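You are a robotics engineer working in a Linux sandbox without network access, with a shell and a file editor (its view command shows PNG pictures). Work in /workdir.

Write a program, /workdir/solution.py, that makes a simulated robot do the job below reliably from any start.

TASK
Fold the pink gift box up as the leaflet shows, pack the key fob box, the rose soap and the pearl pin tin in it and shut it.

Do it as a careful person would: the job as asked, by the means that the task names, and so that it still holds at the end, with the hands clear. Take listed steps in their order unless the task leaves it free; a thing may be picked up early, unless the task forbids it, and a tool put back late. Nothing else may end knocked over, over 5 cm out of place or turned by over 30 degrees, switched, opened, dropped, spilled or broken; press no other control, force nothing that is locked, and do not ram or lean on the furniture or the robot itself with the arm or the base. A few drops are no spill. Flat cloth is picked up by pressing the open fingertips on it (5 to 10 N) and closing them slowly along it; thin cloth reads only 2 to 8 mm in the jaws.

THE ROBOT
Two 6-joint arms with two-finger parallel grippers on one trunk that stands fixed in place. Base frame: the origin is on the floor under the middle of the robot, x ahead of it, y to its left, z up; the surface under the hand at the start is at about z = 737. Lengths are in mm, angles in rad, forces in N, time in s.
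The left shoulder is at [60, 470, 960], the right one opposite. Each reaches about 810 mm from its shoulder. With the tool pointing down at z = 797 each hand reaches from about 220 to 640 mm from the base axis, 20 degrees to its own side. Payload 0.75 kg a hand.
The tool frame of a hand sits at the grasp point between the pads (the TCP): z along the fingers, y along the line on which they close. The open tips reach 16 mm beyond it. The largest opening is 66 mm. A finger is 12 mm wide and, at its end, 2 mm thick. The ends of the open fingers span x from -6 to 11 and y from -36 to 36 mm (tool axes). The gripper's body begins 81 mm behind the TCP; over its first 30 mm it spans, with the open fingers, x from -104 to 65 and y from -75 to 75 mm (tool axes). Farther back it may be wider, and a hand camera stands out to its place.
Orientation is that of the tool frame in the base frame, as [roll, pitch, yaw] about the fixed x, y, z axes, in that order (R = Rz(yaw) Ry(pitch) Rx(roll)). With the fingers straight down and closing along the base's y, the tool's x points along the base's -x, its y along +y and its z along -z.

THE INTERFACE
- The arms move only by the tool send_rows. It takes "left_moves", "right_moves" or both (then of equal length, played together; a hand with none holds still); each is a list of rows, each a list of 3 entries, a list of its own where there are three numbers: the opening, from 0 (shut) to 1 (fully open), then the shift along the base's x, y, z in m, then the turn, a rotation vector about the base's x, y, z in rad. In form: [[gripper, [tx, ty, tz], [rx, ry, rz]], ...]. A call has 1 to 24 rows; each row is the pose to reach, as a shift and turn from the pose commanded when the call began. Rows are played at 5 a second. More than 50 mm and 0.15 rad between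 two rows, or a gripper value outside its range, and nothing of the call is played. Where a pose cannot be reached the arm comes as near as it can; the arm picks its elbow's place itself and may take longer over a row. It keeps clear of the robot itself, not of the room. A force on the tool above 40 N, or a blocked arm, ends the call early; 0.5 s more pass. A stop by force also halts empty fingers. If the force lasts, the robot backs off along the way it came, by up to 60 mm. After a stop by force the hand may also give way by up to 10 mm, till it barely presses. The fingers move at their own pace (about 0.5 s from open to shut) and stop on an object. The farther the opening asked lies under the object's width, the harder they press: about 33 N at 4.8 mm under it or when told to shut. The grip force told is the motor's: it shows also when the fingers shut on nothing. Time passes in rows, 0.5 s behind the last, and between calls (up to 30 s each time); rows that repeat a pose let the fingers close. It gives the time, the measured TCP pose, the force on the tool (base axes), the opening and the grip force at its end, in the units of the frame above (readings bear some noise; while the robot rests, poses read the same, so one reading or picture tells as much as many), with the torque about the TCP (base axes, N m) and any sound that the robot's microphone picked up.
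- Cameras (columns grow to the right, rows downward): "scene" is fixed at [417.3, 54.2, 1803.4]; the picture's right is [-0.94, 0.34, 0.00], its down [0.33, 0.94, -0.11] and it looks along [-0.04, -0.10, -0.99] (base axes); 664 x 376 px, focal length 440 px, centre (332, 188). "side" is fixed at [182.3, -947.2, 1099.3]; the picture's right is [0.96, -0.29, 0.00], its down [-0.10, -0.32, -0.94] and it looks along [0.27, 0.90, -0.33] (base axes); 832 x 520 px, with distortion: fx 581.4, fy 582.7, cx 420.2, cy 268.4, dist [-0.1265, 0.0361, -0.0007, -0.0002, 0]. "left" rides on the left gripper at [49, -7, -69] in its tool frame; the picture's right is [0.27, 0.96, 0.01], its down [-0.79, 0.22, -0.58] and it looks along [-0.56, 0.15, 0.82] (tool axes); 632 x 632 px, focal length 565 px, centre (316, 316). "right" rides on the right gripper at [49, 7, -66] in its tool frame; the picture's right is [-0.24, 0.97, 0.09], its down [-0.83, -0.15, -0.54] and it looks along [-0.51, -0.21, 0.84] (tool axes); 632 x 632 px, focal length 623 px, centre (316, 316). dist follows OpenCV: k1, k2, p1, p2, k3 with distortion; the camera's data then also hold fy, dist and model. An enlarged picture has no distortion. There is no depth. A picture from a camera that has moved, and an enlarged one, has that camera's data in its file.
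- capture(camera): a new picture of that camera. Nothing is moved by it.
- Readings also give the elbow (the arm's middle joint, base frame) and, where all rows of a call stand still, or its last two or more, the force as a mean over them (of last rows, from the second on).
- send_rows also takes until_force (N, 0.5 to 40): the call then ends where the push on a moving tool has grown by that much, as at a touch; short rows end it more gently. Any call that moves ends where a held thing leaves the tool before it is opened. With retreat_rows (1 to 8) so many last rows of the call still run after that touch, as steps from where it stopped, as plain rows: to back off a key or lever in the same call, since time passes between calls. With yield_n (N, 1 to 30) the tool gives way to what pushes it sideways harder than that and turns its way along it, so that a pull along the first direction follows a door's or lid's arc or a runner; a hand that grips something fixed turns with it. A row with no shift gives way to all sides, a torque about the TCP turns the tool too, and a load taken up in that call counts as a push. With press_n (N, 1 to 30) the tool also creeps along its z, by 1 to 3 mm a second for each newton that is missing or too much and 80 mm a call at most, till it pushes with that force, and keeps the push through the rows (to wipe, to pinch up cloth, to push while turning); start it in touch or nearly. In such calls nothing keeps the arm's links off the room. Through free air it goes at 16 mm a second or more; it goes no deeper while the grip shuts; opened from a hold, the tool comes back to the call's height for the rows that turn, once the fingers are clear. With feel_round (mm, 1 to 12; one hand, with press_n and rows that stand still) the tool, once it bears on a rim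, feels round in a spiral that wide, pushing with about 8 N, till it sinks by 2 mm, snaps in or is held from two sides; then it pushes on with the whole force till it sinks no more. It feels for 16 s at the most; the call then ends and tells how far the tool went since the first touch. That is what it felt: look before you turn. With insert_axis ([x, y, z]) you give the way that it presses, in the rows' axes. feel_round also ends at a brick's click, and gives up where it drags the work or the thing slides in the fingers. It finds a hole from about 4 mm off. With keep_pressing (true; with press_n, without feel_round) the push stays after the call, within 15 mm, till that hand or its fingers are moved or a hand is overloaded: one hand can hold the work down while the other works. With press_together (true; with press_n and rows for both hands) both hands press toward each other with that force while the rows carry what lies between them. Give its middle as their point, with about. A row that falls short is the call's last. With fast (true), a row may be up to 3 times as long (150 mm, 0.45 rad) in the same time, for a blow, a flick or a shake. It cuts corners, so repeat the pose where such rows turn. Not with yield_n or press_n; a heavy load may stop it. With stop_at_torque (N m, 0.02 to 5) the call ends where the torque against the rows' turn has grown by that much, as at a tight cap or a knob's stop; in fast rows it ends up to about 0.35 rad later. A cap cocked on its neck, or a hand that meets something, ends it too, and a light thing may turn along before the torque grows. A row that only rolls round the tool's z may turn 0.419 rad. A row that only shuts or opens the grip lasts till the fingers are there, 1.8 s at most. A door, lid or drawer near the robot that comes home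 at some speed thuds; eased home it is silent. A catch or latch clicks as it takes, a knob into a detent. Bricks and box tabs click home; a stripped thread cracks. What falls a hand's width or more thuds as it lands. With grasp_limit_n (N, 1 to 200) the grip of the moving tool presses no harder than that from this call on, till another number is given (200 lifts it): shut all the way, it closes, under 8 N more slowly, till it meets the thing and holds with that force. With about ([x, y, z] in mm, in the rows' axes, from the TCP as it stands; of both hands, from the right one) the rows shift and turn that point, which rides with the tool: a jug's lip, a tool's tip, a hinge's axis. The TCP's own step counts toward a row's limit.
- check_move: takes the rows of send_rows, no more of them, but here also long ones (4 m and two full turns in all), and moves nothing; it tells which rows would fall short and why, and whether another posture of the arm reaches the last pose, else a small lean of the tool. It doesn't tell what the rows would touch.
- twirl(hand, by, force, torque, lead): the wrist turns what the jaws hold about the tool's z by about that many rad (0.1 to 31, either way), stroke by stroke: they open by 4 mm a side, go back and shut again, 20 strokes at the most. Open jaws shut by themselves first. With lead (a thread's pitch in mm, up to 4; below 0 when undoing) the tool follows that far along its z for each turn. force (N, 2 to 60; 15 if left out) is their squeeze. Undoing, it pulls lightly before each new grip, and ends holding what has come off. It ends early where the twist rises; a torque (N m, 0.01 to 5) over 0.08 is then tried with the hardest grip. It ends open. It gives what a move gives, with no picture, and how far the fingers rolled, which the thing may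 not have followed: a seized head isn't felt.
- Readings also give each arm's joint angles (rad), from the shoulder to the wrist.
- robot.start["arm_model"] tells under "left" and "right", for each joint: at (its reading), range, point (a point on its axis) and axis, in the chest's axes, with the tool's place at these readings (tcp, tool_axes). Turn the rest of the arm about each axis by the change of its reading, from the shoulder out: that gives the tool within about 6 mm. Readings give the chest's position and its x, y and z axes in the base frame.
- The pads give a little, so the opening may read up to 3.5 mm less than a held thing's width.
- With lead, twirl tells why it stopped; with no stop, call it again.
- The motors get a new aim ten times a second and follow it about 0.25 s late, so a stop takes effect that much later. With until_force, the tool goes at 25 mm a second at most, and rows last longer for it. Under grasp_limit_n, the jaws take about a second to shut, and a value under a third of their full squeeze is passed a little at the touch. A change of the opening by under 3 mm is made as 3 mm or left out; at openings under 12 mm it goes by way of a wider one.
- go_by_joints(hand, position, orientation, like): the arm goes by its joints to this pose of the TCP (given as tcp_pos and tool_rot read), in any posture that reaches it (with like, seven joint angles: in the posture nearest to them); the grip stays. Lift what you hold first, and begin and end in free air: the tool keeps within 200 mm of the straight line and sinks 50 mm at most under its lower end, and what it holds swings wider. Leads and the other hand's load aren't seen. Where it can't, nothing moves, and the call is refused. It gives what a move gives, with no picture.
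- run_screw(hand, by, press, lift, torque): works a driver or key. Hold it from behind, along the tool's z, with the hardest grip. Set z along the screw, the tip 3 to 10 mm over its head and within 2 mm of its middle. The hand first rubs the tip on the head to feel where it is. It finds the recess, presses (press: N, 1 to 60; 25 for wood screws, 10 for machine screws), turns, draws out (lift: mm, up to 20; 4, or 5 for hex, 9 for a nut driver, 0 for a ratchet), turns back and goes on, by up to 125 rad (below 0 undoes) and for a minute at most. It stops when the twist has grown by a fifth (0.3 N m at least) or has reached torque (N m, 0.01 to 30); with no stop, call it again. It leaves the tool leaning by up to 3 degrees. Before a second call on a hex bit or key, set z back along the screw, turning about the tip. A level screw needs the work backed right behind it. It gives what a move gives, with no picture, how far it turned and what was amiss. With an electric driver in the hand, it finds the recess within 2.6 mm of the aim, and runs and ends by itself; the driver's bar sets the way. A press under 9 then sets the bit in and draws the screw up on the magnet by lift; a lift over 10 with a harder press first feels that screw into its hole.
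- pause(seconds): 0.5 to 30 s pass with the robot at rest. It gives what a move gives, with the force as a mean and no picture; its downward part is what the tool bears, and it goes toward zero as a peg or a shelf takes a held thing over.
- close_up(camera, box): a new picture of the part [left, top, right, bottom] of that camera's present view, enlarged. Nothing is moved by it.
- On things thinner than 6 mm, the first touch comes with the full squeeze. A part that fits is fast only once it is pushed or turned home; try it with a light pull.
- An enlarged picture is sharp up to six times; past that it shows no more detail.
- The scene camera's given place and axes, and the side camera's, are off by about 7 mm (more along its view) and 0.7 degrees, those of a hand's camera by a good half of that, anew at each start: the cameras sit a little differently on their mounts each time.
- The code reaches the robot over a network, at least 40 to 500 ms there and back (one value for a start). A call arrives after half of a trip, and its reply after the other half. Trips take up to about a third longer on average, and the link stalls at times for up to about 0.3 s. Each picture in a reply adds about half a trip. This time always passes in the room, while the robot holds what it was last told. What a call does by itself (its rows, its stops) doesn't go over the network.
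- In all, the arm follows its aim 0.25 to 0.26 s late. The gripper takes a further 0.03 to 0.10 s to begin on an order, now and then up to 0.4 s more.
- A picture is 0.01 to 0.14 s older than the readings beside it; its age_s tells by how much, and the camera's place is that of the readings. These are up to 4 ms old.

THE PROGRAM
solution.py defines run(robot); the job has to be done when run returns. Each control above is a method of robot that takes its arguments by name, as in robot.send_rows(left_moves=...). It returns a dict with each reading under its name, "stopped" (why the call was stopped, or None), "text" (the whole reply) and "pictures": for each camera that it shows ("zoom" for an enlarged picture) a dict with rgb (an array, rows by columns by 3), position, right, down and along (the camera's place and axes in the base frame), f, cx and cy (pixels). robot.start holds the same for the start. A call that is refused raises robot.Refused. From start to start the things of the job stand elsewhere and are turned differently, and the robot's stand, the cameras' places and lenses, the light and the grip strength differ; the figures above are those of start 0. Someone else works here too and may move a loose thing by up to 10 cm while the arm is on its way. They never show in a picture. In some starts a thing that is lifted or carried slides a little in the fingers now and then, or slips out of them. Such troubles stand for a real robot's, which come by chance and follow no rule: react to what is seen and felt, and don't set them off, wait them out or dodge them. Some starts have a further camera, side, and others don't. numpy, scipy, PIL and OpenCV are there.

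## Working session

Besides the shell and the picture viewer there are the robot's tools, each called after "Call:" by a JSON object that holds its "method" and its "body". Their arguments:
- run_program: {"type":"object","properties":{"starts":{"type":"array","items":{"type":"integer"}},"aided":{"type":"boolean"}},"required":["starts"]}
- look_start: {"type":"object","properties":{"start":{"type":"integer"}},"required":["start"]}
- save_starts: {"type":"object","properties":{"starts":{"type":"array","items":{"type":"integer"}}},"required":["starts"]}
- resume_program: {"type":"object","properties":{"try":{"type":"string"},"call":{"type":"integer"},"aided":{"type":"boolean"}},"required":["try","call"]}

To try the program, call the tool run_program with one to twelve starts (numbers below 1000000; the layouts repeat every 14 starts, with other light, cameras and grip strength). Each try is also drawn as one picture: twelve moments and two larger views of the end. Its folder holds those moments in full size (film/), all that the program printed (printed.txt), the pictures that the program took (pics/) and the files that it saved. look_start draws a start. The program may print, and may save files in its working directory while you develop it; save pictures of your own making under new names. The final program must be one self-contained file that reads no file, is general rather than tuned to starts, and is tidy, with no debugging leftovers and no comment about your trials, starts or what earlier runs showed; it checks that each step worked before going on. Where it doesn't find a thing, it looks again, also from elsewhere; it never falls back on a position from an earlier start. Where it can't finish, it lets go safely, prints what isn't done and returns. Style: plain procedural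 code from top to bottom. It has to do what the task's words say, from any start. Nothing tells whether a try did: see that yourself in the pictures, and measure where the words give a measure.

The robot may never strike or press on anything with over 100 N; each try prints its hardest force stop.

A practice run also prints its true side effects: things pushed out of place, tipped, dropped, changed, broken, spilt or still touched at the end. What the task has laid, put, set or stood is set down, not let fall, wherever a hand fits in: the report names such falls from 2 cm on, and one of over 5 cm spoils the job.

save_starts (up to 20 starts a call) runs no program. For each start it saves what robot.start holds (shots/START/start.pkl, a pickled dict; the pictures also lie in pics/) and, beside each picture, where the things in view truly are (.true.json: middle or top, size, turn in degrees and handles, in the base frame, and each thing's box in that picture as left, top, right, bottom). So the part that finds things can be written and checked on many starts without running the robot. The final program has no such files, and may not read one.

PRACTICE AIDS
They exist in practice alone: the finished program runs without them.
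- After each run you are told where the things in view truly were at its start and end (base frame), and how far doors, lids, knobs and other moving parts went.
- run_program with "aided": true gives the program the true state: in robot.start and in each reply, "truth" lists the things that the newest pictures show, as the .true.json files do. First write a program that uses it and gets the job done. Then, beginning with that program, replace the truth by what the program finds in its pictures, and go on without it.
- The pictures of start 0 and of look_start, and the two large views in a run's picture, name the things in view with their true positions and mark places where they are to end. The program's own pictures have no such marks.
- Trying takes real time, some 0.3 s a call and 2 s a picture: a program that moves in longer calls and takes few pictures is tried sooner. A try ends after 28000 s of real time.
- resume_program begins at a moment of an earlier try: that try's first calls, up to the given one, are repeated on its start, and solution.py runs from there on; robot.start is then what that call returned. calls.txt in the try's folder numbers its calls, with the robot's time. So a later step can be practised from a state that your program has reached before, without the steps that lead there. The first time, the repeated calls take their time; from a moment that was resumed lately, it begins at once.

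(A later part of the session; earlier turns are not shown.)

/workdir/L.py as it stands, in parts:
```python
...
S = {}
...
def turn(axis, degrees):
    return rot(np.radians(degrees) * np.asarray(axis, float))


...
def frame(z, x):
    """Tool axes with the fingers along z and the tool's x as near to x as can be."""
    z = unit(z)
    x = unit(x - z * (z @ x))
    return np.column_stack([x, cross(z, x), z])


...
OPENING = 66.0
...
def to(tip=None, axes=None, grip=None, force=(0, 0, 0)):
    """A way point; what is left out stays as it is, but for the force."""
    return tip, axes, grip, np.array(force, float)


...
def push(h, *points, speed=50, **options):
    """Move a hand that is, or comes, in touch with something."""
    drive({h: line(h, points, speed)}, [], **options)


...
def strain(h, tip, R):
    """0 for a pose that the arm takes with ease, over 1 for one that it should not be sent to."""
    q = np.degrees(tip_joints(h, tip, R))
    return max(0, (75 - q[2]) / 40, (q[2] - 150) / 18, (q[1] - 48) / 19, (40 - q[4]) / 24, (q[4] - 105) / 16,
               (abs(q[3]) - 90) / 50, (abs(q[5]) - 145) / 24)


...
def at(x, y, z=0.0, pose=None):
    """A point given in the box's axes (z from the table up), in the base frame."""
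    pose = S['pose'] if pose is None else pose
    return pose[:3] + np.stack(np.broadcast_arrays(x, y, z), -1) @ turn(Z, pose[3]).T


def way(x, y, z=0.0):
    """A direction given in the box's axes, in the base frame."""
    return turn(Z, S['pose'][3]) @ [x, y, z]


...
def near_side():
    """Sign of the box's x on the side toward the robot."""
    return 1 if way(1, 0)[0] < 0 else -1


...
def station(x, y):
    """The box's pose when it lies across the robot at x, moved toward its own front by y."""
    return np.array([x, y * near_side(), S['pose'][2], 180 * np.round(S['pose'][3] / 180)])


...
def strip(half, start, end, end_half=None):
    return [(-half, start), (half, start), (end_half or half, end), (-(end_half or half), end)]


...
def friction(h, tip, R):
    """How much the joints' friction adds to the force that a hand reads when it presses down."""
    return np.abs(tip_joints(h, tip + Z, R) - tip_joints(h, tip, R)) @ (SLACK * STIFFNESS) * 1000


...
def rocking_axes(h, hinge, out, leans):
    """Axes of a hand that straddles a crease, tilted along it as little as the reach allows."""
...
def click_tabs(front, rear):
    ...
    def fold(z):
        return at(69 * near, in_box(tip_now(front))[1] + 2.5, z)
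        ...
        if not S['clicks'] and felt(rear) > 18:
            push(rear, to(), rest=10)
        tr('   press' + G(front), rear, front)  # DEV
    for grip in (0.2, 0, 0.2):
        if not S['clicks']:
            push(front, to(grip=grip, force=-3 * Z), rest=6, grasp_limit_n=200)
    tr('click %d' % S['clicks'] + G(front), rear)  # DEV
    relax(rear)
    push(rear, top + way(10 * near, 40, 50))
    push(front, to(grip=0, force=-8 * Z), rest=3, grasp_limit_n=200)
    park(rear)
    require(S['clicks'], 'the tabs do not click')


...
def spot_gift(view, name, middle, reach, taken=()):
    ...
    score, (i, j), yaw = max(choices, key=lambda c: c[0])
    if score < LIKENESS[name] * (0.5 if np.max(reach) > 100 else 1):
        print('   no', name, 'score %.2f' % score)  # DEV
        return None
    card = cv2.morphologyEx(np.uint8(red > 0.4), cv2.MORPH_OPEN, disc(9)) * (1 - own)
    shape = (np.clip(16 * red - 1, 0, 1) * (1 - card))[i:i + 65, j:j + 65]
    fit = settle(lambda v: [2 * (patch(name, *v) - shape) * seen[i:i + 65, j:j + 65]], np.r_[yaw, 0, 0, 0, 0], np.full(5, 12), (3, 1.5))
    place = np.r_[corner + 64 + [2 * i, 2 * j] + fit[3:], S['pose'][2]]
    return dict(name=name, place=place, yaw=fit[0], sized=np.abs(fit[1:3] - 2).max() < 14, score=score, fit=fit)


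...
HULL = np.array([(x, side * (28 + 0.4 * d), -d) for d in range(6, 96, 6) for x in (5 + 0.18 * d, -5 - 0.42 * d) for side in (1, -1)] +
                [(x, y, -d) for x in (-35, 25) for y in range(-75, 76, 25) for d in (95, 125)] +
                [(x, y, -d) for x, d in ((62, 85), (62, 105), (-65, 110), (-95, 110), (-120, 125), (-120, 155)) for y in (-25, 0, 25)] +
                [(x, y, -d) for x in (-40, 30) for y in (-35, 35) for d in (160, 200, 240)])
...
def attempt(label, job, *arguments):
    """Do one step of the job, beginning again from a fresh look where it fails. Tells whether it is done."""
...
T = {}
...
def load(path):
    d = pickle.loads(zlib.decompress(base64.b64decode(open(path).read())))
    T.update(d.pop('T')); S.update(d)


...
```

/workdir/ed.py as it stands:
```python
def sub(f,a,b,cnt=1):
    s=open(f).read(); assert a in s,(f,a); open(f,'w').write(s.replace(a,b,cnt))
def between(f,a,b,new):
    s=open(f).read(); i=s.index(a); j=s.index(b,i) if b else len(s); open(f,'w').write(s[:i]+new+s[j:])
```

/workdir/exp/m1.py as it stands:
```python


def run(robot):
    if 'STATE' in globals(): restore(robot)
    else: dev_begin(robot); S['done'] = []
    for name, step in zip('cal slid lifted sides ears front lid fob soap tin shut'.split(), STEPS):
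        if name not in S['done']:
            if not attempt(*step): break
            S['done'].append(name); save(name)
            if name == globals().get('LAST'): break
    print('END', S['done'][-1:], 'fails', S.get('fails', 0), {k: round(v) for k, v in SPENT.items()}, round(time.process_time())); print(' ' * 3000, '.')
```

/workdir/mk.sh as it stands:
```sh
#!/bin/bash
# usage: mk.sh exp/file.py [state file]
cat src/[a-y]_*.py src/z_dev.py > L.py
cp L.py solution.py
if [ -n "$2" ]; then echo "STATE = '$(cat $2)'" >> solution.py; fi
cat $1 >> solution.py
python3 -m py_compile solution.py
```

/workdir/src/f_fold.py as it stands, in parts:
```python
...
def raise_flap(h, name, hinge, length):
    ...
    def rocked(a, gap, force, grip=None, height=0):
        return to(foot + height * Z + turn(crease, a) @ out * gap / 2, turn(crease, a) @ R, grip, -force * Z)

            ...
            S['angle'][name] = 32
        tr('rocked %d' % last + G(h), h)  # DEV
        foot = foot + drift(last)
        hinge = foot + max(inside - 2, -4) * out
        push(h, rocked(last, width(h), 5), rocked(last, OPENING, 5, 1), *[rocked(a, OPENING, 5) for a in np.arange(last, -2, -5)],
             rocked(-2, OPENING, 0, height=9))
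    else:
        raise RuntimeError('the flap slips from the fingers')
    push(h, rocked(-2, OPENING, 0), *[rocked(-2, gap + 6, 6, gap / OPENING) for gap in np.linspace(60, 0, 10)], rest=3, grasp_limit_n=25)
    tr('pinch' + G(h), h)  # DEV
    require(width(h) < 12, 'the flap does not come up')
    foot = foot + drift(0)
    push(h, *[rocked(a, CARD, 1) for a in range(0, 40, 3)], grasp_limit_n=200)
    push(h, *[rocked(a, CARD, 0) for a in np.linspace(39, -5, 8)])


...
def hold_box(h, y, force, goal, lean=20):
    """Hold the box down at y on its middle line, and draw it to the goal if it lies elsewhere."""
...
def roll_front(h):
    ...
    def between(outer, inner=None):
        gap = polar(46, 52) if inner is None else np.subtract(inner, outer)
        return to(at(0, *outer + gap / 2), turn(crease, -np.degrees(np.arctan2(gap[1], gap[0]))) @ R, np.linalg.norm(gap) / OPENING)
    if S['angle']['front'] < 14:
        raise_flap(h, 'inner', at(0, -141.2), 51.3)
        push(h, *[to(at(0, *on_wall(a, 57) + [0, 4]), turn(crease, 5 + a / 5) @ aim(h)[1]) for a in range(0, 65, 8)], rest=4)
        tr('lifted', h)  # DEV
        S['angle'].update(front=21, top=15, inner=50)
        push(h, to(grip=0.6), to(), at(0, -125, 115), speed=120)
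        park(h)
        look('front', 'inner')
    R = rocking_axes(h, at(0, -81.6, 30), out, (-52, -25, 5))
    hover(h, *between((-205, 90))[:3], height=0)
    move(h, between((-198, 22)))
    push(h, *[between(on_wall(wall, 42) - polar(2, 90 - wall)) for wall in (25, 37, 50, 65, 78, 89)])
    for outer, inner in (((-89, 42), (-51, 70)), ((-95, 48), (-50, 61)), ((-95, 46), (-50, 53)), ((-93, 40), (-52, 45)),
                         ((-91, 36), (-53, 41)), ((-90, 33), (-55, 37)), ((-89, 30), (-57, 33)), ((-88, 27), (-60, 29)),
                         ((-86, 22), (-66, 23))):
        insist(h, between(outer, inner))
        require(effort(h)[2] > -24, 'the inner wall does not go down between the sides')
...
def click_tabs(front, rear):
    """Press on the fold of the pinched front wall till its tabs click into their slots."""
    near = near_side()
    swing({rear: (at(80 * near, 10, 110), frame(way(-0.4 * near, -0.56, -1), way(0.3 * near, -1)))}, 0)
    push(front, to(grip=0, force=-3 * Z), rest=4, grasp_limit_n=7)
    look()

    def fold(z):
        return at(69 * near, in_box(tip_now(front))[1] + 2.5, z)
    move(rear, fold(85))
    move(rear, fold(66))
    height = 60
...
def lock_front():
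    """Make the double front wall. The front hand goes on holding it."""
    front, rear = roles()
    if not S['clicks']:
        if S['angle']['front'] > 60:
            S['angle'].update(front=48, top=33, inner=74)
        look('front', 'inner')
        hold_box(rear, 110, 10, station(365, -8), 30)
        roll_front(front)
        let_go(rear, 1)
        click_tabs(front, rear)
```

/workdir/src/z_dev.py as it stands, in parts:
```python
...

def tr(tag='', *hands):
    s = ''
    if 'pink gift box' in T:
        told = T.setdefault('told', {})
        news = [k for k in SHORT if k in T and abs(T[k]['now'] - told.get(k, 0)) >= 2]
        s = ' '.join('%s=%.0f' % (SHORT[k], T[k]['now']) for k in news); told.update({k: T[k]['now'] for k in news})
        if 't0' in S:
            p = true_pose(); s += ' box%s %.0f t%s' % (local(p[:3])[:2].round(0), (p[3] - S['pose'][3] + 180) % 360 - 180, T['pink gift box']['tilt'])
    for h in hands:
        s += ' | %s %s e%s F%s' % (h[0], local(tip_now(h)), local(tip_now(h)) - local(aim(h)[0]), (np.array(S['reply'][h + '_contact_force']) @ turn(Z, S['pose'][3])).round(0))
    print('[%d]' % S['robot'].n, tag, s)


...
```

```bash
cd /workdir && cat > final.py <<'E'
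"""Builds the tidy program into final_solution.py and checks its global names."""
import glob,re,dis,builtins,sys,ast
src='\n\n\n'.join(open(f).read().strip('\n') for f in sorted(glob.glob('src/[a-y]_*.py')))+'\n'
src=''.join(l for l in src.splitlines(True) if not l.rstrip().endswith('# DEV'))
src=src.replace(', score=score, fit=fit','')
open('final_solution.py','w').write(src)
ns={}; code=compile(src,'final_solution.py','exec'); exec(code,ns)
used=set()
def walk(c):
    for i in dis.get_instructions(c):
        if i.opname in('LOAD_GLOBAL','LOAD_NAME'):
            used.add(i.argval)
            if i.argval not in ns and not hasattr(builtins,i.argval): print('UNDEFINED',i.argval,'in',c.co_name)
    for k in c.co_consts:
        if hasattr(k,'co_code'): walk(k)
walk(code)
un=[k for k in ns if k not in used and not k.startswith('__') and k!='run']
if un: print('unused',un)
E
python3 - <<'E'
from ed import *
sub('src/f_fold.py',"push(rear, top + way(10 * near, 40, 50))","push(rear, fold(110) + way(15 * near, 40))")
sub('exp/m1.py',"            if not attempt(*step): break\n","""            try:
                if not attempt(*step): break
            except Exception:
                import traceback; print(traceback.format_exc()); break
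""")
E
echo "python3 final.py" >> mk.sh; ./mk.sh exp/m1.py; grep -c "robot's body" runs/081_*/printed.txt; grep -h "Could not" runs/081_*/printed.txt; cat > t8.py <<'E'
from L import *
from scipy.spatial import cKDTree
load('runs/081_start0/ears.state')
H=HULL[HULL[:,2]<-80]
H=np.array([a+(b-a)*t for a in H for b in H if np.linalg.norm(a-b)<75 for t in (0,.25,.5)])
S['pose']=station(368,-8); near=near_side()
Rf=rocking_axes('left', at(0, -81.6, 30), way(0,-1), (-52, -25, 5)); print(Rf.T@turn(Z,S['pose'][3]))
out=[]
for fx in (0,-20):
  tree=cKDTree(at(fx*near,-78,20)+H@Rf.T)
  def ev(a,b,r):
    R=frame(way(-a * near, -b, -1), way(np.sin(np.radians(r)) * near, -np.cos(np.radians(r))))
    p=at(69*near,-76,59)
    return min(tree.query(p-d*Z+H@R.T)[0].min() for d in (0,15,30)),max(strain('right',p-d*Z,R) for d in (-50,0,30)),friction('right',p,R),(p+H@R.T).min(0)
  print(fx,'now',ev(.35,.5,17),ev(.4,.56,17))
  res=[(a,b,r)+ev(a,b,r) for a in (.2,.3,.4,.5) for b in (0,.15,.3,.45,.6) for r in range(-180,180,15) if np.hypot(a,b)<.68]
  for x in sorted([x for x in res if x[4]<.8],key=lambda x:-x[3])[:6]: print(np.round(x[:6],2),x[6])
E
python3 t8.py
```

```text
runs/081_start0/printed.txt:12
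runs/081_start12/printed.txt:0
runs/081_start3/printed.txt:0
runs/081_start7/printed.txt:0
runs/081_start8/printed.txt:0
runs/081_start9/printed.txt:0
Could not lock the front wall: the flap does not come up
Could not lock the front wall: the flap does not come up
[[ 1.   0.   0.1]
 [-0.  -1.   0. ]
 [ 0.1  0.  -1. ]]
0 now (np.float64(0.8983441925957828), np.float64(0.808081506848187), np.float64(7.4919576010478295), array([ 184.8, -108.6,  830.9])) (np.float64(0.8790950137932856), np.float64(0.9865679087436318), np.float64(7.876707503859596), array([ 177.6, -111.8,  825. ]))
[  0.5   0.3 120.    7.    0.1   7. ] [155.3 -40.  839.5]
[  0.5   0.  105.    6.3   0.5   6.2] [157.  -11.  843.8]
[ 0.5  0.  90.   5.8  0.5  6.2] [164.8  -7.  845.8]
[ 0.5  0.  75.   5.6  0.5  6.2] [157.  -13.9 843.8]
[ 0.5  0.5 90.   5.6  0.6  7.6] [172.1 -60.3 834.3]
[  0.5   0.1 120.    5.6   0.2   6.6] [152.9 -25.4 842.2]
-20 now (np.float64(4.016145441871078), np.float64(0.808081506848187), np.float64(7.4919576010478295), array([ 184.8, -108.6,  830.9])) (np.float64(8.873230986432986), np.float64(0.9865679087436318), np.float64(7.876707503859596), array([ 177.6, -111.8,  825. ]))
[ 0.5  0.  90.  23.5  0.5  6.2] [164.8  -7.  845.8]
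[ 0.5  0.1 90.  21.5  0.2  6.6] [165.7 -25.1 842. ]
[  0.5   0.  105.   21.4   0.5   6.2] [157.  -11.  843.8]
[ 0.5  0.  75.  21.2  0.5  6.2] [157.  -13.9 843.8]
[  0.5   0.5 105.   20.3   0.6   7.6] [164.5 -56.5 831.2]
[  0.5   0.1 105.   19.8   0.2   6.6] [157.8 -26.6 843.8]
```

```bash
cd /workdir && for f in $(grep -l "does not come up" runs/081_*/printed.txt); do echo $f; grep -B7 -A8 "does not come up" $f | sed 's/  */ /g;s/\. / /g;s/\.\]/]/g' | grep -v "^\[(" | cut -c1-150; done
```

```text
runs/081_start7/printed.txt
[275] LOOK [372 -5 179] moved [0 0 0] err [0 1 0] fw 0(~-0) in 2(~0)
[280] LOOK [372 -5 179] moved [ 0 -0 0] err [0 1 0]
[290] rocked 42 53.5/12 Rfe=103 Lbe=83 fw=-0 top=9 in=41 box[-2 2] -0 t0 | l [ -2.6 -152.7 21.9] e[-2.6 -2.6 1.2] F[ 12 -14 21]
[299] rocked 42 43.6/12 Rfe=100 top=3 in=60 box[-3 3] -1 t0 | l [ -1.6 -154.2 21.1] e[-1.6 -7 2.2] F[ 11 -14 20]
[302] pinch 40.3/22 Rfe=84 top=-0 in=31 box[-7 7] -2 t0 | l [ -5.7 -157.1 4.3] e[ -5.7 -24.4 0.6] F[ 10 -22 25]
[302] FAILED box[-7 7] -2 t0 | l [ -5.7 -157.1 4.3] e[ -5.7 -24.4 0.6] F[ 10 -22 25] | r [ -2.4 116.1 4.1] e[-2.5 6.5 0.3] F[ 0 4 20]
Could not lock the front wall: the flap does not come up
[314] LOOK [375 -14 177] moved [ 3 -9 -2] err [-0 1 -0] fw 3(~-0) in 30(~28)
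[319] LOOK [375 -15 177] moved [ 0 -1 -0] err [ 0 -0 -0]
[324] LOOK [376 -11 177] moved [11 -3 -3] err [1 1 0]
[331] rocked 16 34.3/3 top=7 in=59 box[1 1] -0 t0 | l [ 1.6 -152.8 9.4] e[ 1.6 -4 -1 ] F[ 4 -7 13]
[334] pinch 38.9/19 top=-0 in=33 box[-8 9] -2 t0 | l [ -7.3 -154.7 5 ] e[ -7.3 -22.7 0.8] F[ 13 -22 26]
[334] FAILED box[-8 9] -2 t0 | l [ -7.3 -154.7 5 ] e[ -7.3 -22.7 0.8] F[ 13 -22 26] | r [ -3.7 122.8 4 ] e[-4.9 9.2 0.2] F[ 1 4 19]
Could not lock the front wall: the flap does not come up
[346] LOOK [379 -22 176] moved [ 3 -11 -1] err [ 1 0 -0] fw 2(~0) in 30(~29)
[351] LOOK [379 -21 176] moved [ 0 0 -0] err [-0 1 -0]
[356] LOOK [377 -9 177] moved [12 -1 -3] err [1 1 1]
[363] rocked 16 31.7/0 top=12 in=63 box[1 1] -1 t0 | l [ -0 -147.2 8.8] e[-0 -3.4 -0.1] F[ 9 -13 20]
[366] pinch 2.3/33 top=3 in=87 box[-2 3] -1 t0 | l [ -3.2 -137.9 3.8] e[ -3.2 -11 -0.4] F[ 10 -15 21]
[369] lifted fw=41 top=17 in=44 bw=3 box[-4 4] -1 t3 | l [ -5.5 -118.3 54.7] e[ -5.5 -11.7 -2 ] F[ 5 -11 1]
[372] LOOK [381 -13 176] moved [ 5 -4 -1] err [ 1 0 -0] fw 17(~16) in 49(~50)
 [381] stopped in row 3 (left hand): the held thing left the tool; the commanded pose is now the measured one
```

```bash
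cd /workdir && grep -h "Could not" runs/07[0-3]*/printed.txt runs/081*/printed.txt | sort | uniq -c | cut -c1-150; grep -H -B1 " pinch .* in=" runs/07[1-3]*/printed.txt runs/081*/printed.txt | grep -v "^--" | sed 's/  */ /g;s/\. / /g;s/\.\]/]/g;s/runs.//;s/.printed.txt//;s/[LR][fb]e=[0-9]* //g;s/box.*| .//' | cut -c1-110 | awk 'NR%2==1{split($0,a,"\\["); printf "%s %s | ", a[1], substr(a[2],6)} NR%2==0{sub(/^[^ ]* /,""); print}' | head -30
```

```text
     22 Could not crease the back wall, the wings and the flap: the lid does not stay up
      4 Could not find the box and the gifts: a pose is out of reach
      2 Could not fold the ears in: the box does not look as it should
      1 Could not lift the sides: stopped in row 3 (right hand): the force on the tool passed its limit at 40 N (the readings are from after the stop)
      1 Could not lift the sides: the flap does not come up
     16 Could not lock the front wall: a pose is out of reach
      1 Could not lock the front wall: stopped in row 2 (right hand): the force on the tool passed its limit at 45 N (the readings are from after the 
      1 Could not lock the front wall: stopped in row 3 (left hand): the force on the tool passed its limit at 40 N (the readings are from after the s
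      2 Could not lock the front wall: the fingers do not hold the double wall
      2 Could not lock the front wall: the flap does not come up
      3 Could not lock the front wall: the flap slips from the fingers
      3 Could not lock the front wall: the inner wall does not go down between the sides
      6 Could not lock the front wall: the tabs do not click
      4 Could not pack the key fob box: a pose is out of reach
071_start9- rocked 42 44.4/11 in=66   | pinch 2.4/33 in=86  [ 0.9 -140.5 3.7] e[ 0.9 -10.6 -0 ] F[ -9 -15 20]
072_start11-  stops so far: 1, the hardest at 40 N | pinch 1.9/29 top=6 in=82  [ -2.2 -138.1 4.5] e[-2.2 -7.1 0.7] F[ 7 -11 16]
072_start12- rocked 42 42.0/13 Rs=86 top=0 in=67   | pinch 2.9/31 top=4 in=87  [ 0.5 -139.3 4.1] e[ 0.5 -7 0.3] F[ 12 -14 20]
072_start13- rocked 42 46.3/12 top=2 in=65   | pinch 2.0/33 top=5 in=85  [ 0 -141.8 3.8] e[ 0 -12.2 0 ] F[ 10 -15 19]
072_start2- rocked 42 41.2/12 top=0 in=68   | pinch 3.0/5 top=6 in=78  [ -0.3 -140.4 3.8] e[ -0.3 -10.8 0.1] F[ 11 -15 20]
072_start3-  stops so far: 1, the hardest at 40 N | pinch 2.4/29 top=4 in=86  [ -0.5 -140.6 3.4] e[ -0.5 -10.2 -0.4] F[ 9 -13 17]
072_start5- rocked 42 43.7/14 top=0 in=65   | pinch 1.8/30 top=6 in=83  [ -0.1 -140.4 3.3] e[-0.1 -9.2 -0.4] F[ 8 -12 20]
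072_start7- rocked 42 45.9/11 top=1 in=66   | pinch 2.0/33 top=6 in=82  [ -0.2 -137.8 3.9] e[-0.2 -4.9 0.1] F[ 4 -7 13]
072_start9-  stops so far: 1, the hardest at 45 N | pinch 5.3/33 Ls=85 top=12 in=81  [ 3.3 -139.5 4.2] e[ 3.3 -11.3 -0 ] F[-11 -18 20]
073_start10- rocked 42 43.9/11 top=2 in=63   | pinch 2.1/33 top=5 in=83  [ 1.9 -138.7 3.1] e[ 1.9 -6.6 -0.7] F[ 9 -11 16]
073_start10- LOOK  | pinch 0.0/26 top=77 in=104  [ 0.6 263.4 134.4] e[ 0.6 -0.7 0.4] F[ 0 -0 3]
073_start13- rocked 42 45.5/10 top=2 in=62   | pinch 2.0/33 top=4 in=85  [ -1.2 -141.3 4.3] e[ -1.2 -10.3 0.1] F[ 10 -14 20]
073_start13- LOOK  | pinch 1.8/33 top=78 in=102 lid=10  [ -0.9 266.1 135.2] e[-0.9 2 1.1] F[-1 0 3]
073_start13- LOOK  | pinch 0.0/26 top=76 in=104  [ -2.9 268.6 136.6] e[-2.9 4.5 2.6] F[-1 -1 3]
073_start2- rocked 42 42.8/13 top=1 in=63   | pinch 3.0/6 top=8 in=75  [ -0.1 -139.5 4.3] e[-0.1 -7 0.5] F[ 8 -11 15]
073_start2- LOOK  | pinch 0.0/17 top=78 in=102  [ -0.2 264.5 133.8] e[-0.2 0.4 -0.3] F[-2 -1 3]
073_start2- LOOK  | pinch 0.0/19 top=75 in=105  [ -0.5 265.5 134.9] e[-0.5 1.4 0.9] F[ 1 -1 2]
073_start7- rocked 42 44.2/12 top=1 in=66   | pinch 2.0/33 top=5 in=83  [ 0.7 -139.9 3.8] e[ 0.7 -6.7 0.1] F[ 9 -10 15]
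073_start7- LOOK  | pinch 0.0/26 top=78 in=102  [ -3.2 264.1 138.4] e[-3.2 -0 4.4] F[-1 -1 2]
073_start7- LOOK  | pinch 0.0/26 top=75 in=105  [ -0.7 266.1 136.4] e[-0.7 2 2.3] F[-0 -1 3]
073_start8- rocked 42 44.2/12 top=1 in=63   | pinch 1.9/31 top=6 in=82  [ -0.5 -141.7 4.7] e[-0.5 -6.8 1 ] F[ 9 -10 16]
073_start8- LOOK  | pinch 1.9/33 top=77 in=104 bw=-2 lid=15 flap=-3  [ -2.2 269.3 130.8] e[-2.2 5.1 -3.2] F[-1 1 
073_start8- LOOK  | pinch 0.0/25 top=74 in=106  [ -4.1 263.8 136 ] e[-4.1 -0.4 1.9] F[-0 -0 3]
073_start9- rocked 42 44.4/12 top=1 in=65   | pinch 1.9/33 top=6 in=83  [ -0.7 -141 3.9] e[-0.7 -8.6 0.2] F[ -5 -10 17]
073_start9- LOOK  | pinch 0.0/26 top=77 in=103  [ -0.3 263.2 133.2] e[-0.3 -0.9 -0.9] F[ 1 -0 2]
081_start0- rocked 42 44.2/12 top=2 in=61   | pinch 1.8/32 top=6 in=82  [ 0.4 -139 4.2] e[ 0.4 -4.3 0.4] F[ 10 -12 19]
081_start12- rocked 42 43.5/13 top=2 in=63   | pinch 2.0/33 top=5 in=82  [ -1.6 -139 4.8] e[-1.6 -5.6 1 ] F[ 8 -12 18]
081_start3- rocked 0 34.8/5 top=7 in=45   | pinch 5.4/29 top=11 in=81  [ -10.1 -137.1 3.6] e[-10.1 -19.5 -0.1] F[ 6 -16 19]
081_start7- rocked 42 43.6/12 top=3 in=60   | pinch 40.3/22 top=-0 in=31  [ -5.7 -157.1 4.3] e[ -5.7 -24.4 0.6] F[ 10 -22 25]
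081_start7- rocked 16 34.3/3 top=7 in=59   | pinch 38.9/19 top=-0 in=33  [ -7.3 -154.7 5 ] e[ -7.3 -22.7 0.8] F[ 13 -22 26]
```

```bash
cd /workdir && python3 - <<'E'
from ed import *
f='src/f_fold.py'
sub(f,"""    push(h, rocked(-2, OPENING, 0), *[rocked(-2, gap + 6, 6, gap / OPENING) for gap in np.linspace(60, 0, 10)], rest=3, grasp_limit_n=25)
""","""    closing = zip((-2, -2, 2, 7, 12, 14, 14, 10, 5, 0), np.linspace(60, 0, 10))
    push(h, rocked(-2, OPENING, 0), *[rocked(a, gap + 6, 6, gap / OPENING) for a, gap in closing], rest=3, grasp_limit_n=25)
""")
sub(f,"way(-0.4 * near, -0.56, -1)","way(-0.3 * near, -0.5, -1)")
sub(f,"return to(at(0, *outer + gap / 2),","return to(at(-15 * near_side(), *outer + gap / 2),")
sub(f,"R = rocking_axes(h, at(0, -81.6, 30)","R = rocking_axes(h, at(-15 * near_side(), -81.6, 30)")
sub(f,"hold_box(rear, 110, 10, station(365, -8), 30)","hold_box(rear, 110, 10, station(370, -8), 30)")
sub('src/z_dev.py',"def tr(tag='', *hands):\n    s = ''","def tr(tag='', *hands):\n    s = ''")
E
./mk.sh exp/m1.py
```

```text
(no output)
```

Call:
{"method": "run_program", "body": {"starts": [7,8,9,3,12,0], "aided": true}}

```text
start 7: the program ran to its end; ended at 1208 s after 625 calls; force stops 1, the hardest at 40 N; side effects: none; picture: runs/082_start7/film.png
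truly, at the start (base frame, mm): pink gift box middle [326.0, -194.0, 737.0], turned 157.0 degrees; key fob box middle [377.0, 89.0, 746.0], turned 172.0 degrees; pink gift box inside top [325.0, -196.0, 738.0], turned 157.0 degrees; rose soap middle [537.0, -26.0, 745.0], turned 16.0 degrees; pearl pin tin middle [529.0, -186.0, 745.0], turned 82.0 degrees; pink gift box left back ear middle [387.0, -337.0, 737.0], turned to 0.0 degrees (shut 90.0, open 0.0); pink gift box left side middle [430.0, -238.0, 737.0], turned to -0.0 degrees (shut 90.0, open 0.0); pink gift box back wall middle [283.0, -294.0, 737.0], turned to -0.0 degrees (shut 90.0, open 0.0); pink gift box left lid wing middle [336.0, -432.0, 737.0], turned to 0.0 degrees (shut 90.0, open 0.0); pink gift box left front ear middle [472.0, -139.0, 737.0], turned to -0.0 degrees (shut 90.0, open 0.0); box leaflet middle [521.0, -542.0, 868.0], turned -131.0 degrees; pink gift box lid middle [243.0, -388.0, 737.0], turned to 0.0 degrees (shut 90.0, open 0.0); pink gift box front wall middle [368.0, -94.0, 737.0], turned to -0.0 degrees (shut 90.0, open 0.0); pink gift box right front ear middle [264.0, -51.0, 737.0], turned to -0.0 degrees (shut 90.0, open 0.0); pink gift box wall top middle [380.0, -67.0, 737.0], turned to -0.0 degrees (shut 90.0, open 0.0); pink gift box right back ear middle [180.0, -249.0, 737.0], turned to 0.0 degrees (shut 90.0, open 0.0)
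truly, at the end (base frame, mm): pink gift box middle [380.0, -26.0, 737.0], turned -175.0 degrees; key fob box middle [415.0, -19.0, 749.0], turned 96.0 degrees; pink gift box inside top [380.0, -28.0, 738.0], turned -175.0 degrees; rose soap middle [341.0, 0.0, 748.0], turned -176.0 degrees; pearl pin tin middle [350.0, -52.0, 748.0], turned 127.0 degrees; box leaflet middle [521.0, -542.0, 868.0], turned -131.0 degrees
truly, parts that move: pink gift box left back ear turns from 90 (shut) to 0 (open) degrees: 0 at the start, -58.2 to 154.9 on the way, 85.9 at the end; pink gift box left side turns from 90 (shut) to 0 (open) degrees: -0 at the start, -0 to 158.2 on the way, 88.9 at the end; pink gift box back wall turns from 90 (shut) to 0 (open) degrees: -0 at the start, -2.5 to 90.5 on the way, 46.6 at the end; pink gift box left lid wing turns from 90 (shut) to 0 (open) degrees: 0 at the start, -0.1 to 152.3 on the way, 86.7 at the end; pink gift box left front ear turns from 90 (shut) to 0 (open) degrees: -0 at the start, -58 to 155.4 on the way, 89.6 at the end; pink gift box lid turns from 90 (shut) to 0 (open) degrees: 0 at the start, -1.9 to 75.6 on the way, 46.1 at the end; pink gift box front wall turns from 90 (shut) to 0 (open) degrees: -0 at the start, -2.5 to 90.6 on the way, 89.7 at the end; pink gift box right front ear turns from 90 (shut) to 0 (open) degrees: -0 at the start, -29.9 to 158.2 on the way, 89.6 at the end
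                                                                                                                                                                                                                                                                                                                                                                                                                                                                                                                                                                                                                                                                                                                                                                                                                                                                                                                                                                                                                                                                                                                                                                                                                                                                                                                                                                                                                                                                                                                                                                                                                                                                                                                                                                                                                                                                                                                                                                                                                                                                                                                                                                                                                                                                                                                                                                                                                                                                                                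                                                                                                  .

start 8: the program ran to its end; ended at 1145 s after 586 calls; force stops 4, the hardest at 51 N; side effects: none; picture: runs/082_start8/film.png
truly, at the start (base frame, mm): pink gift box middle [423.0, -93.0, 734.0], turned -143.0 degrees; key fob box middle [589.0, 160.0, 742.0], turned 51.0 degrees; pink gift box inside top [424.0, -95.0, 735.0], turned -143.0 degrees; rose soap middle [327.0, 167.0, 743.0], turned 11.0 degrees; pearl pin tin middle [529.0, 56.0, 741.0], turned -84.0 degrees; pink gift box right side middle [332.0, -161.0, 734.0], turned to 0.0 degrees (shut 90.0, open 0.0); pink gift box right front ear middle [268.0, -75.0, 734.0], turned to -0.0 degrees (shut 90.0, open 0.0); pink gift box front wall middle [358.0, -7.0, 734.0], turned to -0.0 degrees (shut 90.0, open 0.0); pink gift box wall top middle [340.0, 17.0, 734.0], turned to -0.0 degrees (shut 90.0, open 0.0); pink gift box right back ear middle [397.0, -247.0, 734.0], turned to 0.0 degrees (shut 90.0, open 0.0); pink gift box inner wall middle [323.0, 41.0, 734.0], turned to -0.0 degrees (shut 90.0, open 0.0); pink gift box back wall middle [488.0, -180.0, 734.0], turned to -0.0 degrees (shut 90.0, open 0.0); pink gift box left front ear middle [449.0, 60.0, 734.0], turned to -0.0 degrees (shut 90.0, open 0.0); pink gift box left side middle [514.0, -26.0, 734.0], turned to -0.0 degrees (shut 90.0, open 0.0); pink gift box right lid wing middle [469.0, -327.0, 734.0], turned to 0.0 degrees (shut 90.0, open 0.0); pink gift box left back ear middle [578.0, -112.0, 734.0], turned to 0.0 degrees (shut 90.0, open 0.0)
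truly, at the end (base frame, mm): pink gift box middle [387.0, -60.0, 734.0], turned -179.0 degrees; key fob box middle [423.0, -52.0, 745.0], turned 94.0 degrees; pink gift box inside top [387.0, -62.0, 735.0], turned -179.0 degrees; rose soap middle [346.0, -30.0, 746.0], turned 0.0 degrees; pearl pin tin middle [357.0, -88.0, 744.0], turned -132.0 degrees; grey plug middle [406.0, -715.0, 738.0], turned 0.0 degrees
truly, parts that move: pink gift box right side turns from 90 (shut) to 0 (open) degrees: 0 at the start, 0 to 151 on the way, 88.4 at the end; pink gift box right front ear turns from 90 (shut) to 0 (open) degrees: -0 at the start, -37.3 to 155.8 on the way, 89.9 at the end; pink gift box front wall turns from 90 (shut) to 0 (open) degrees: -0 at the start, -3.3 to 90.6 on the way, 89.7 at the end; pink gift box wall top turns from 90 (shut) to 0 (open) degrees: -0 at the start, -0.1 to 80.2 on the way, 75.7 at the end; pink gift box right back ear turns from 90 (shut) to 0 (open) degrees: 0 at the start, -34 to 153.7 on the way, 85.7 at the end; pink gift box inner wall turns from 90 (shut) to 0 (open) degrees: -0 at the start, -0 to 130.3 on the way, 103.3 at the end; pink gift box back wall turns from 90 (shut) to 0 (open) degrees: -0 at the start, -3.9 to 90.5 on the way, 48.5 at the end; pink gift box left front ear turns from 90 (shut) to 0 (open) degrees: -0 at the start, -68.9 to 154.8 on the way, 89.6 at the end
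                                                                                                                                                                                                                                                                                                                                                                                                                                                                                                                                                                                                                                                                                                                                                                                                                                                                                                                                                                                                                                                                                                                                                                                                                                                                                                                                                                                                                                                                                                                                                                                                                                                                                                                                                                                                                                                                                                                                                                                                                                                                                                                                                                                                                                                                                                                                                                                                                                                                                                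                                                                                                  .

start 9: the program ran to its end; ended at 1174 s after 520 calls; force stops 0; side effects: none; picture: runs/082_start9/film.png
truly, at the start (base frame, mm): pink gift box middle [404.0, -90.0, 733.0], turned 17.0 degrees; key fob box middle [476.0, 358.0, 741.0], turned -176.0 degrees; pink gift box inside top [404.0, -88.0, 735.0], turned 17.0 degrees; rose soap middle [387.0, 352.0, 742.0], turned -89.0 degrees; pearl pin tin middle [265.0, 401.0, 741.0], turned 35.0 degrees; pink gift box lid flap middle [311.0, 205.0, 733.0], turned to 0.0 degrees (shut 90.0, open 0.0); pink gift box left back ear middle [264.0, -21.0, 733.0], turned to 0.0 degrees (shut 90.0, open 0.0); pink gift box left side middle [296.0, -124.0, 733.0], turned to -0.0 degrees (shut 90.0, open 0.0); pink gift box back wall middle [372.0, 13.0, 733.0], turned to -0.0 degrees (shut 90.0, open 0.0); pink gift box lid middle [341.0, 112.0, 733.0], turned to 0.0 degrees (shut 90.0, open 0.0); pink gift box right lid wing middle [438.0, 146.0, 733.0], turned to 0.0 degrees (shut 90.0, open 0.0); pink gift box left lid wing middle [242.0, 84.0, 733.0], turned to 0.0 degrees (shut 90.0, open 0.0); pink gift box left front ear middle [329.0, -226.0, 733.0], turned to -0.0 degrees (shut 90.0, open 0.0); pink gift box right back ear middle [480.0, 47.0, 733.0], turned to 0.0 degrees (shut 90.0, open 0.0); pink gift box front wall middle [437.0, -193.0, 733.0], turned to -0.0 degrees (shut 90.0, open 0.0); pink gift box right side middle [512.0, -56.0, 733.0], turned to -0.0 degrees (shut 90.0, open 0.0)
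truly, at the end (base frame, mm): pink gift box middle [352.0, 20.0, 733.0], turned 0.0 degrees; key fob box middle [383.0, 23.0, 744.0], turned 90.0 degrees; pink gift box inside top [352.0, 21.0, 735.0], turned 0.0 degrees; rose soap middle [313.0, -2.0, 745.0], turned 1.0 degrees; pearl pin tin middle [318.0, 58.0, 744.0], turned -35.0 degrees; grey plug middle [340.0, -465.0, 738.0], turned 1.0 degrees
truly, parts that move: pink gift box lid flap turns from 90 (shut) to 0 (open) degrees: 0 at the start, -19.7 to 108.6 on the way, 86.5 at the end; pink gift box left back ear turns from 90 (shut) to 0 (open) degrees: 0 at the start, -69.4 to 155.5 on the way, 89.9 at the end; pink gift box left side turns from 90 (shut) to 0 (open) degrees: -0 at the start, -0 to 160.9 on the way, 89.4 at the end; pink gift box back wall turns from 90 (shut) to 0 (open) degrees: -0 at the start, -2 to 90.5 on the way, 87.7 at the end; pink gift box lid turns from 90 (shut) to 0 (open) degrees: 0 at the start, -12 to 93.3 on the way, 93.3 at the end; pink gift box right lid wing turns from 90 (shut) to 0 (open) degrees: 0 at the start, -0.4 to 151.9 on the way, 88 at the end; pink gift box left lid wing turns from 90 (shut) to 0 (open) degrees: 0 at the start, 0 to 149.3 on the way, 88 at the end; pink gift box left front ear turns from 90 (shut) to 0 (open) degrees: -0 at the start, -69.2 to 155.4 on the way, 89.6 at the end
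                                                                                                                                                                                                                                                                                                                                                                                                                                                                                                                                                                                                                                                                                                                                                                                                                                                                                                                                                                                                                                                                                                                                                                                                                                                                                                                                                                                                                                                                                                                                                                                                                                                                                                                                                                                                                                                                                                                                                                                                                                                                                                                                                                                                                                                                                                                                                                                                                                                                                                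                                                                                                  .

start 3: the program ran to its end; ended at 1228 s after 549 calls; force stops 3, the hardest at 54 N; side effects: none; picture: runs/082_start3/film.png
truly, at the start (base frame, mm): pink gift box middle [395.0, -35.0, 739.0], turned 170.0 degrees; key fob box middle [388.0, 256.0, 747.0], turned -134.0 degrees; pink gift box inside top [395.0, -37.0, 741.0], turned 170.0 degrees; rose soap middle [569.0, 128.0, 747.0], turned -1.0 degrees; pearl pin tin middle [581.0, 265.0, 748.0], turned -14.0 degrees; pink gift box right side middle [284.0, -17.0, 739.0], turned to -0.0 degrees (shut 90.0, open 0.0); pink gift box back wall middle [377.0, -142.0, 739.0], turned to -0.0 degrees (shut 90.0, open 0.0); pink gift box right back ear middle [266.0, -123.0, 739.0], turned to 0.0 degrees (shut 90.0, open 0.0); pink gift box front wall middle [414.0, 71.0, 739.0], turned to -0.0 degrees (shut 90.0, open 0.0); pink gift box right front ear middle [302.0, 89.0, 739.0], turned to -0.0 degrees (shut 90.0, open 0.0); pink gift box inner wall middle [423.0, 130.0, 739.0], turned to -0.0 degrees (shut 90.0, open 0.0); pink gift box left side middle [507.0, -54.0, 739.0], turned to -0.0 degrees (shut 90.0, open 0.0); pink gift box wall top middle [419.0, 101.0, 739.0], turned to -0.0 degrees (shut 90.0, open 0.0); pink gift box left back ear middle [489.0, -160.0, 739.0], turned to 0.0 degrees (shut 90.0, open 0.0); pink gift box left front ear middle [525.0, 52.0, 739.0], turned to -0.0 degrees (shut 90.0, open 0.0); pink gift box lid middle [360.0, -244.0, 739.0], turned to 0.0 degrees (shut 90.0, open 0.0)
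truly, at the end (base frame, mm): pink gift box middle [353.0, -63.0, 739.0], turned 173.0 degrees; key fob box middle [389.0, -64.0, 750.0], turned -97.0 degrees; pink gift box inside top [352.0, -64.0, 741.0], turned 173.0 degrees; rose soap middle [318.0, -23.0, 750.0], turned -8.0 degrees; pearl pin tin middle [319.0, -82.0, 751.0], turned -52.0 degrees; grey plug middle [332.0, -579.0, 744.0], turned -7.0 degrees
truly, parts that move: pink gift box right side turns from 90 (shut) to 0 (open) degrees: -0 at the start, -0 to 151.3 on the way, 90.7 at the end; pink gift box back wall turns from 90 (shut) to 0 (open) degrees: -0 at the start, -1.8 to 90.5 on the way, 48 at the end; pink gift box right back ear turns from 90 (shut) to 0 (open) degrees: 0 at the start, -34.4 to 154.9 on the way, 87.7 at the end; pink gift box front wall turns from 90 (shut) to 0 (open) degrees: -0 at the start, -1.5 to 90.6 on the way, 89.6 at the end; pink gift box right front ear turns from 90 (shut) to 0 (open) degrees: -0 at the start, -36.9 to 155.4 on the way, 89.6 at the end; pink gift box inner wall turns from 90 (shut) to 0 (open) degrees: -0 at the start, -0 to 132.7 on the way, 101 at the end; pink gift box left side turns from 90 (shut) to 0 (open) degrees: -0 at the start, -0 to 161.8 on the way, 89.6 at the end; pink gift box wall top turns from 90 (shut) to 0 (open) degrees: -0 at the start, -0.2 to 81.2 on the way, 78 at the end
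                                                                                                                                                                                                                                                                                                                                                                                                                                                                                                                                                                                                                                                                                                                                                                                                                                                                                                                                                                                                                                                                                                                                                                                                                                                                                                                                                                                                                                                                                                                                                                                                                                                                                                                                                                                                                                                                                                                                                                                                                                                                                                                                                                                                                                                                                                                                                                                                                                                                                                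                                                                                                  .

start 12: the program ran to its end; ended at 1001 s after 487 calls; force stops 0; side effects: none; picture: runs/082_start12/film.png
truly, at the start (base frame, mm): pink gift box middle [404.0, -80.0, 742.0], turned -169.0 degrees; key fob box middle [408.0, 305.0, 751.0], turned -142.0 degrees; pink gift box inside top [404.0, -82.0, 744.0], turned -169.0 degrees; rose soap middle [515.0, 251.0, 750.0], turned 94.0 degrees; pearl pin tin middle [687.0, 258.0, 750.0], turned 76.0 degrees; pink gift box inner wall middle [371.0, 84.0, 742.0], turned to -0.0 degrees (shut 90.0, open 0.0); pink gift box wall top middle [377.0, 55.0, 742.0], turned to -0.0 degrees (shut 90.0, open 0.0); pink gift box left front ear middle [493.0, 47.0, 742.0], turned to -0.0 degrees (shut 90.0, open 0.0); pink gift box right side middle [293.0, -103.0, 742.0], turned to 0.0 degrees (shut 90.0, open 0.0); pink gift box front wall middle [382.0, 26.0, 742.0], turned to -0.0 degrees (shut 90.0, open 0.0); pink gift box right front ear middle [272.0, 3.0, 742.0], turned to -0.0 degrees (shut 90.0, open 0.0); pink gift box right back ear middle [314.0, -208.0, 742.0], turned to 0.0 degrees (shut 90.0, open 0.0); pink gift box back wall middle [425.0, -187.0, 742.0], turned to -0.0 degrees (shut 90.0, open 0.0); pink gift box right lid wing middle [346.0, -311.0, 742.0], turned to 0.0 degrees (shut 90.0, open 0.0); pink gift box left side middle [515.0, -58.0, 742.0], turned to -0.0 degrees (shut 90.0, open 0.0); pink gift box lid middle [445.0, -288.0, 742.0], turned to 0.0 degrees (shut 90.0, open 0.0)
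truly, at the end (base frame, mm): pink gift box middle [357.0, 10.0, 742.0], turned 180.0 degrees; key fob box middle [391.0, 5.0, 754.0], turned -90.0 degrees; pink gift box inside top [357.0, 8.0, 744.0], turned 180.0 degrees; rose soap middle [320.0, 35.0, 753.0], turned 179.0 degrees; pearl pin tin middle [325.0, -22.0, 753.0], turned 7.0 degrees
truly, parts that move: pink gift box inner wall turns from 90 (shut) to 0 (open) degrees: -0 at the start, -0 to 131.1 on the way, 101.1 at the end; pink gift box wall top turns from 90 (shut) to 0 (open) degrees: -0 at the start, -0.2 to 80.5 on the way, 77.9 at the end; pink gift box left front ear turns from 90 (shut) to 0 (open) degrees: -0 at the start, -67.8 to 156.7 on the way, 89.6 at the end; pink gift box right side turns from 90 (shut) to 0 (open) degrees: 0 at the start, 0 to 151.7 on the way, 89.5 at the end; pink gift box front wall turns from 90 (shut) to 0 (open) degrees: -0 at the start, -2.1 to 90.6 on the way, 89.6 at the end; pink gift box right front ear turns from 90 (shut) to 0 (open) degrees: -0 at the start, -37.4 to 155 on the way, 89.6 at the end; pink gift box right back ear turns from 90 (shut) to 0 (open) degrees: 0 at the start, -37.2 to 154.8 on the way, 89.6 at the end; pink gift box back wall turns from 90 (shut) to 0 (open) degrees: -0 at the start, -1.9 to 90.5 on the way, 87.7 at the end
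                                                                                                                                                                                                                                                                                                                                                                                                                                                                                                                                                                                                                                                                                                                                                                                                                                                                                                                                                                                                                                                                                                                                                                                                                                                                                                                                                                                                                                                                                                                                                                                                                                                                                                                                                                                                                                                                                                                                                                                                                                                                                                                                                                                                                                                                                                                                                                                                                                                                                                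                                                                                                  .

start 0: the program ran to its end; ended at 1277 s after 584 calls; force stops 0; side effects: none; picture: runs/082_start0/film.png
truly, at the start (base frame, mm): pink gift box middle [371.0, -136.0, 738.0], turned 165.0 degrees; key fob box middle [333.0, 129.0, 747.0], turned -150.0 degrees; pink gift box inside top [371.0, -138.0, 740.0], turned 165.0 degrees; rose soap middle [409.0, 252.0, 747.0], turned 127.0 degrees; pearl pin tin middle [434.0, 153.0, 746.0], turned -42.0 degrees; pink gift box back wall middle [343.0, -241.0, 738.0], turned to -0.0 degrees (shut 90.0, open 0.0); pink gift box left side middle [480.0, -166.0, 738.0], turned to -0.0 degrees (shut 90.0, open 0.0); pink gift box left back ear middle [452.0, -269.0, 738.0], turned to 0.0 degrees (shut 90.0, open 0.0); pink gift box right side middle [262.0, -106.0, 738.0], turned to -0.0 degrees (shut 90.0, open 0.0); pink gift box front wall middle [399.0, -32.0, 738.0], turned to -0.0 degrees (shut 90.0, open 0.0); pink gift box right back ear middle [234.0, -210.0, 738.0], turned to 0.0 degrees (shut 90.0, open 0.0); pink gift box left front ear middle [508.0, -62.0, 738.0], turned to -0.0 degrees (shut 90.0, open 0.0); pink gift box wall top middle [407.0, -3.0, 738.0], turned to -0.0 degrees (shut 90.0, open 0.0); pink gift box lid middle [316.0, -340.0, 738.0], turned to 0.0 degrees (shut 90.0, open 0.0); pink gift box inner wall middle [415.0, 26.0, 738.0], turned to -0.0 degrees (shut 90.0, open 0.0); pink gift box right front ear middle [290.0, -3.0, 738.0], turned to -0.0 degrees (shut 90.0, open 0.0)
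truly, at the end (base frame, mm): pink gift box middle [359.0, 18.0, 738.0], turned -179.0 degrees; key fob box middle [391.0, 16.0, 750.0], turned -88.0 degrees; pink gift box inside top [359.0, 16.0, 740.0], turned -179.0 degrees; rose soap middle [320.0, 43.0, 750.0], turned -178.0 degrees; pearl pin tin middle [328.0, -24.0, 749.0], turned -23.0 degrees; grey plug middle [363.0, -670.0, 743.0], turned -1.0 degrees
truly, parts that move: pink gift box back wall turns from 90 (shut) to 0 (open) degrees: -0 at the start, -2 to 90.5 on the way, 87.7 at the end; pink gift box left side turns from 90 (shut) to 0 (open) degrees: -0 at the start, -0.1 to 157.7 on the way, 89.8 at the end; pink gift box left back ear turns from 90 (shut) to 0 (open) degrees: 0 at the start, -57.2 to 155.9 on the way, 89.5 at the end; pink gift box right side turns from 90 (shut) to 0 (open) degrees: -0 at the start, -0 to 157.1 on the way, 89.5 at the end; pink gift box front wall turns from 90 (shut) to 0 (open) degrees: -0 at the start, -2.6 to 90.6 on the way, 89.7 at the end; pink gift box right back ear turns from 90 (shut) to 0 (open) degrees: 0 at the start, -56.4 to 154.8 on the way, 89.6 at the end; pink gift box left front ear turns from 90 (shut) to 0 (open) degrees: -0 at the start, -57 to 156.5 on the way, 89.6 at the end; pink gift box wall top turns from 90 (shut) to 0 (open) degrees: -0 at the start, -0.1 to 80 on the way, 75.6 at the end
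                                                                                                                                                                                                                                                                                                                                                                                                                                                                                                                                                                                                                                                                                                                                                                                                                                                                                                                                                                                                                                                                                                                                                                                                                                                                                                                                                                                                                                                                                                                                                                                                                                                                                                                                                                                                                                                                                                                                                                                                                                                                                                                                                                                                                                                                                                                                                                                                                                                                                                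                                                                                                  .
```

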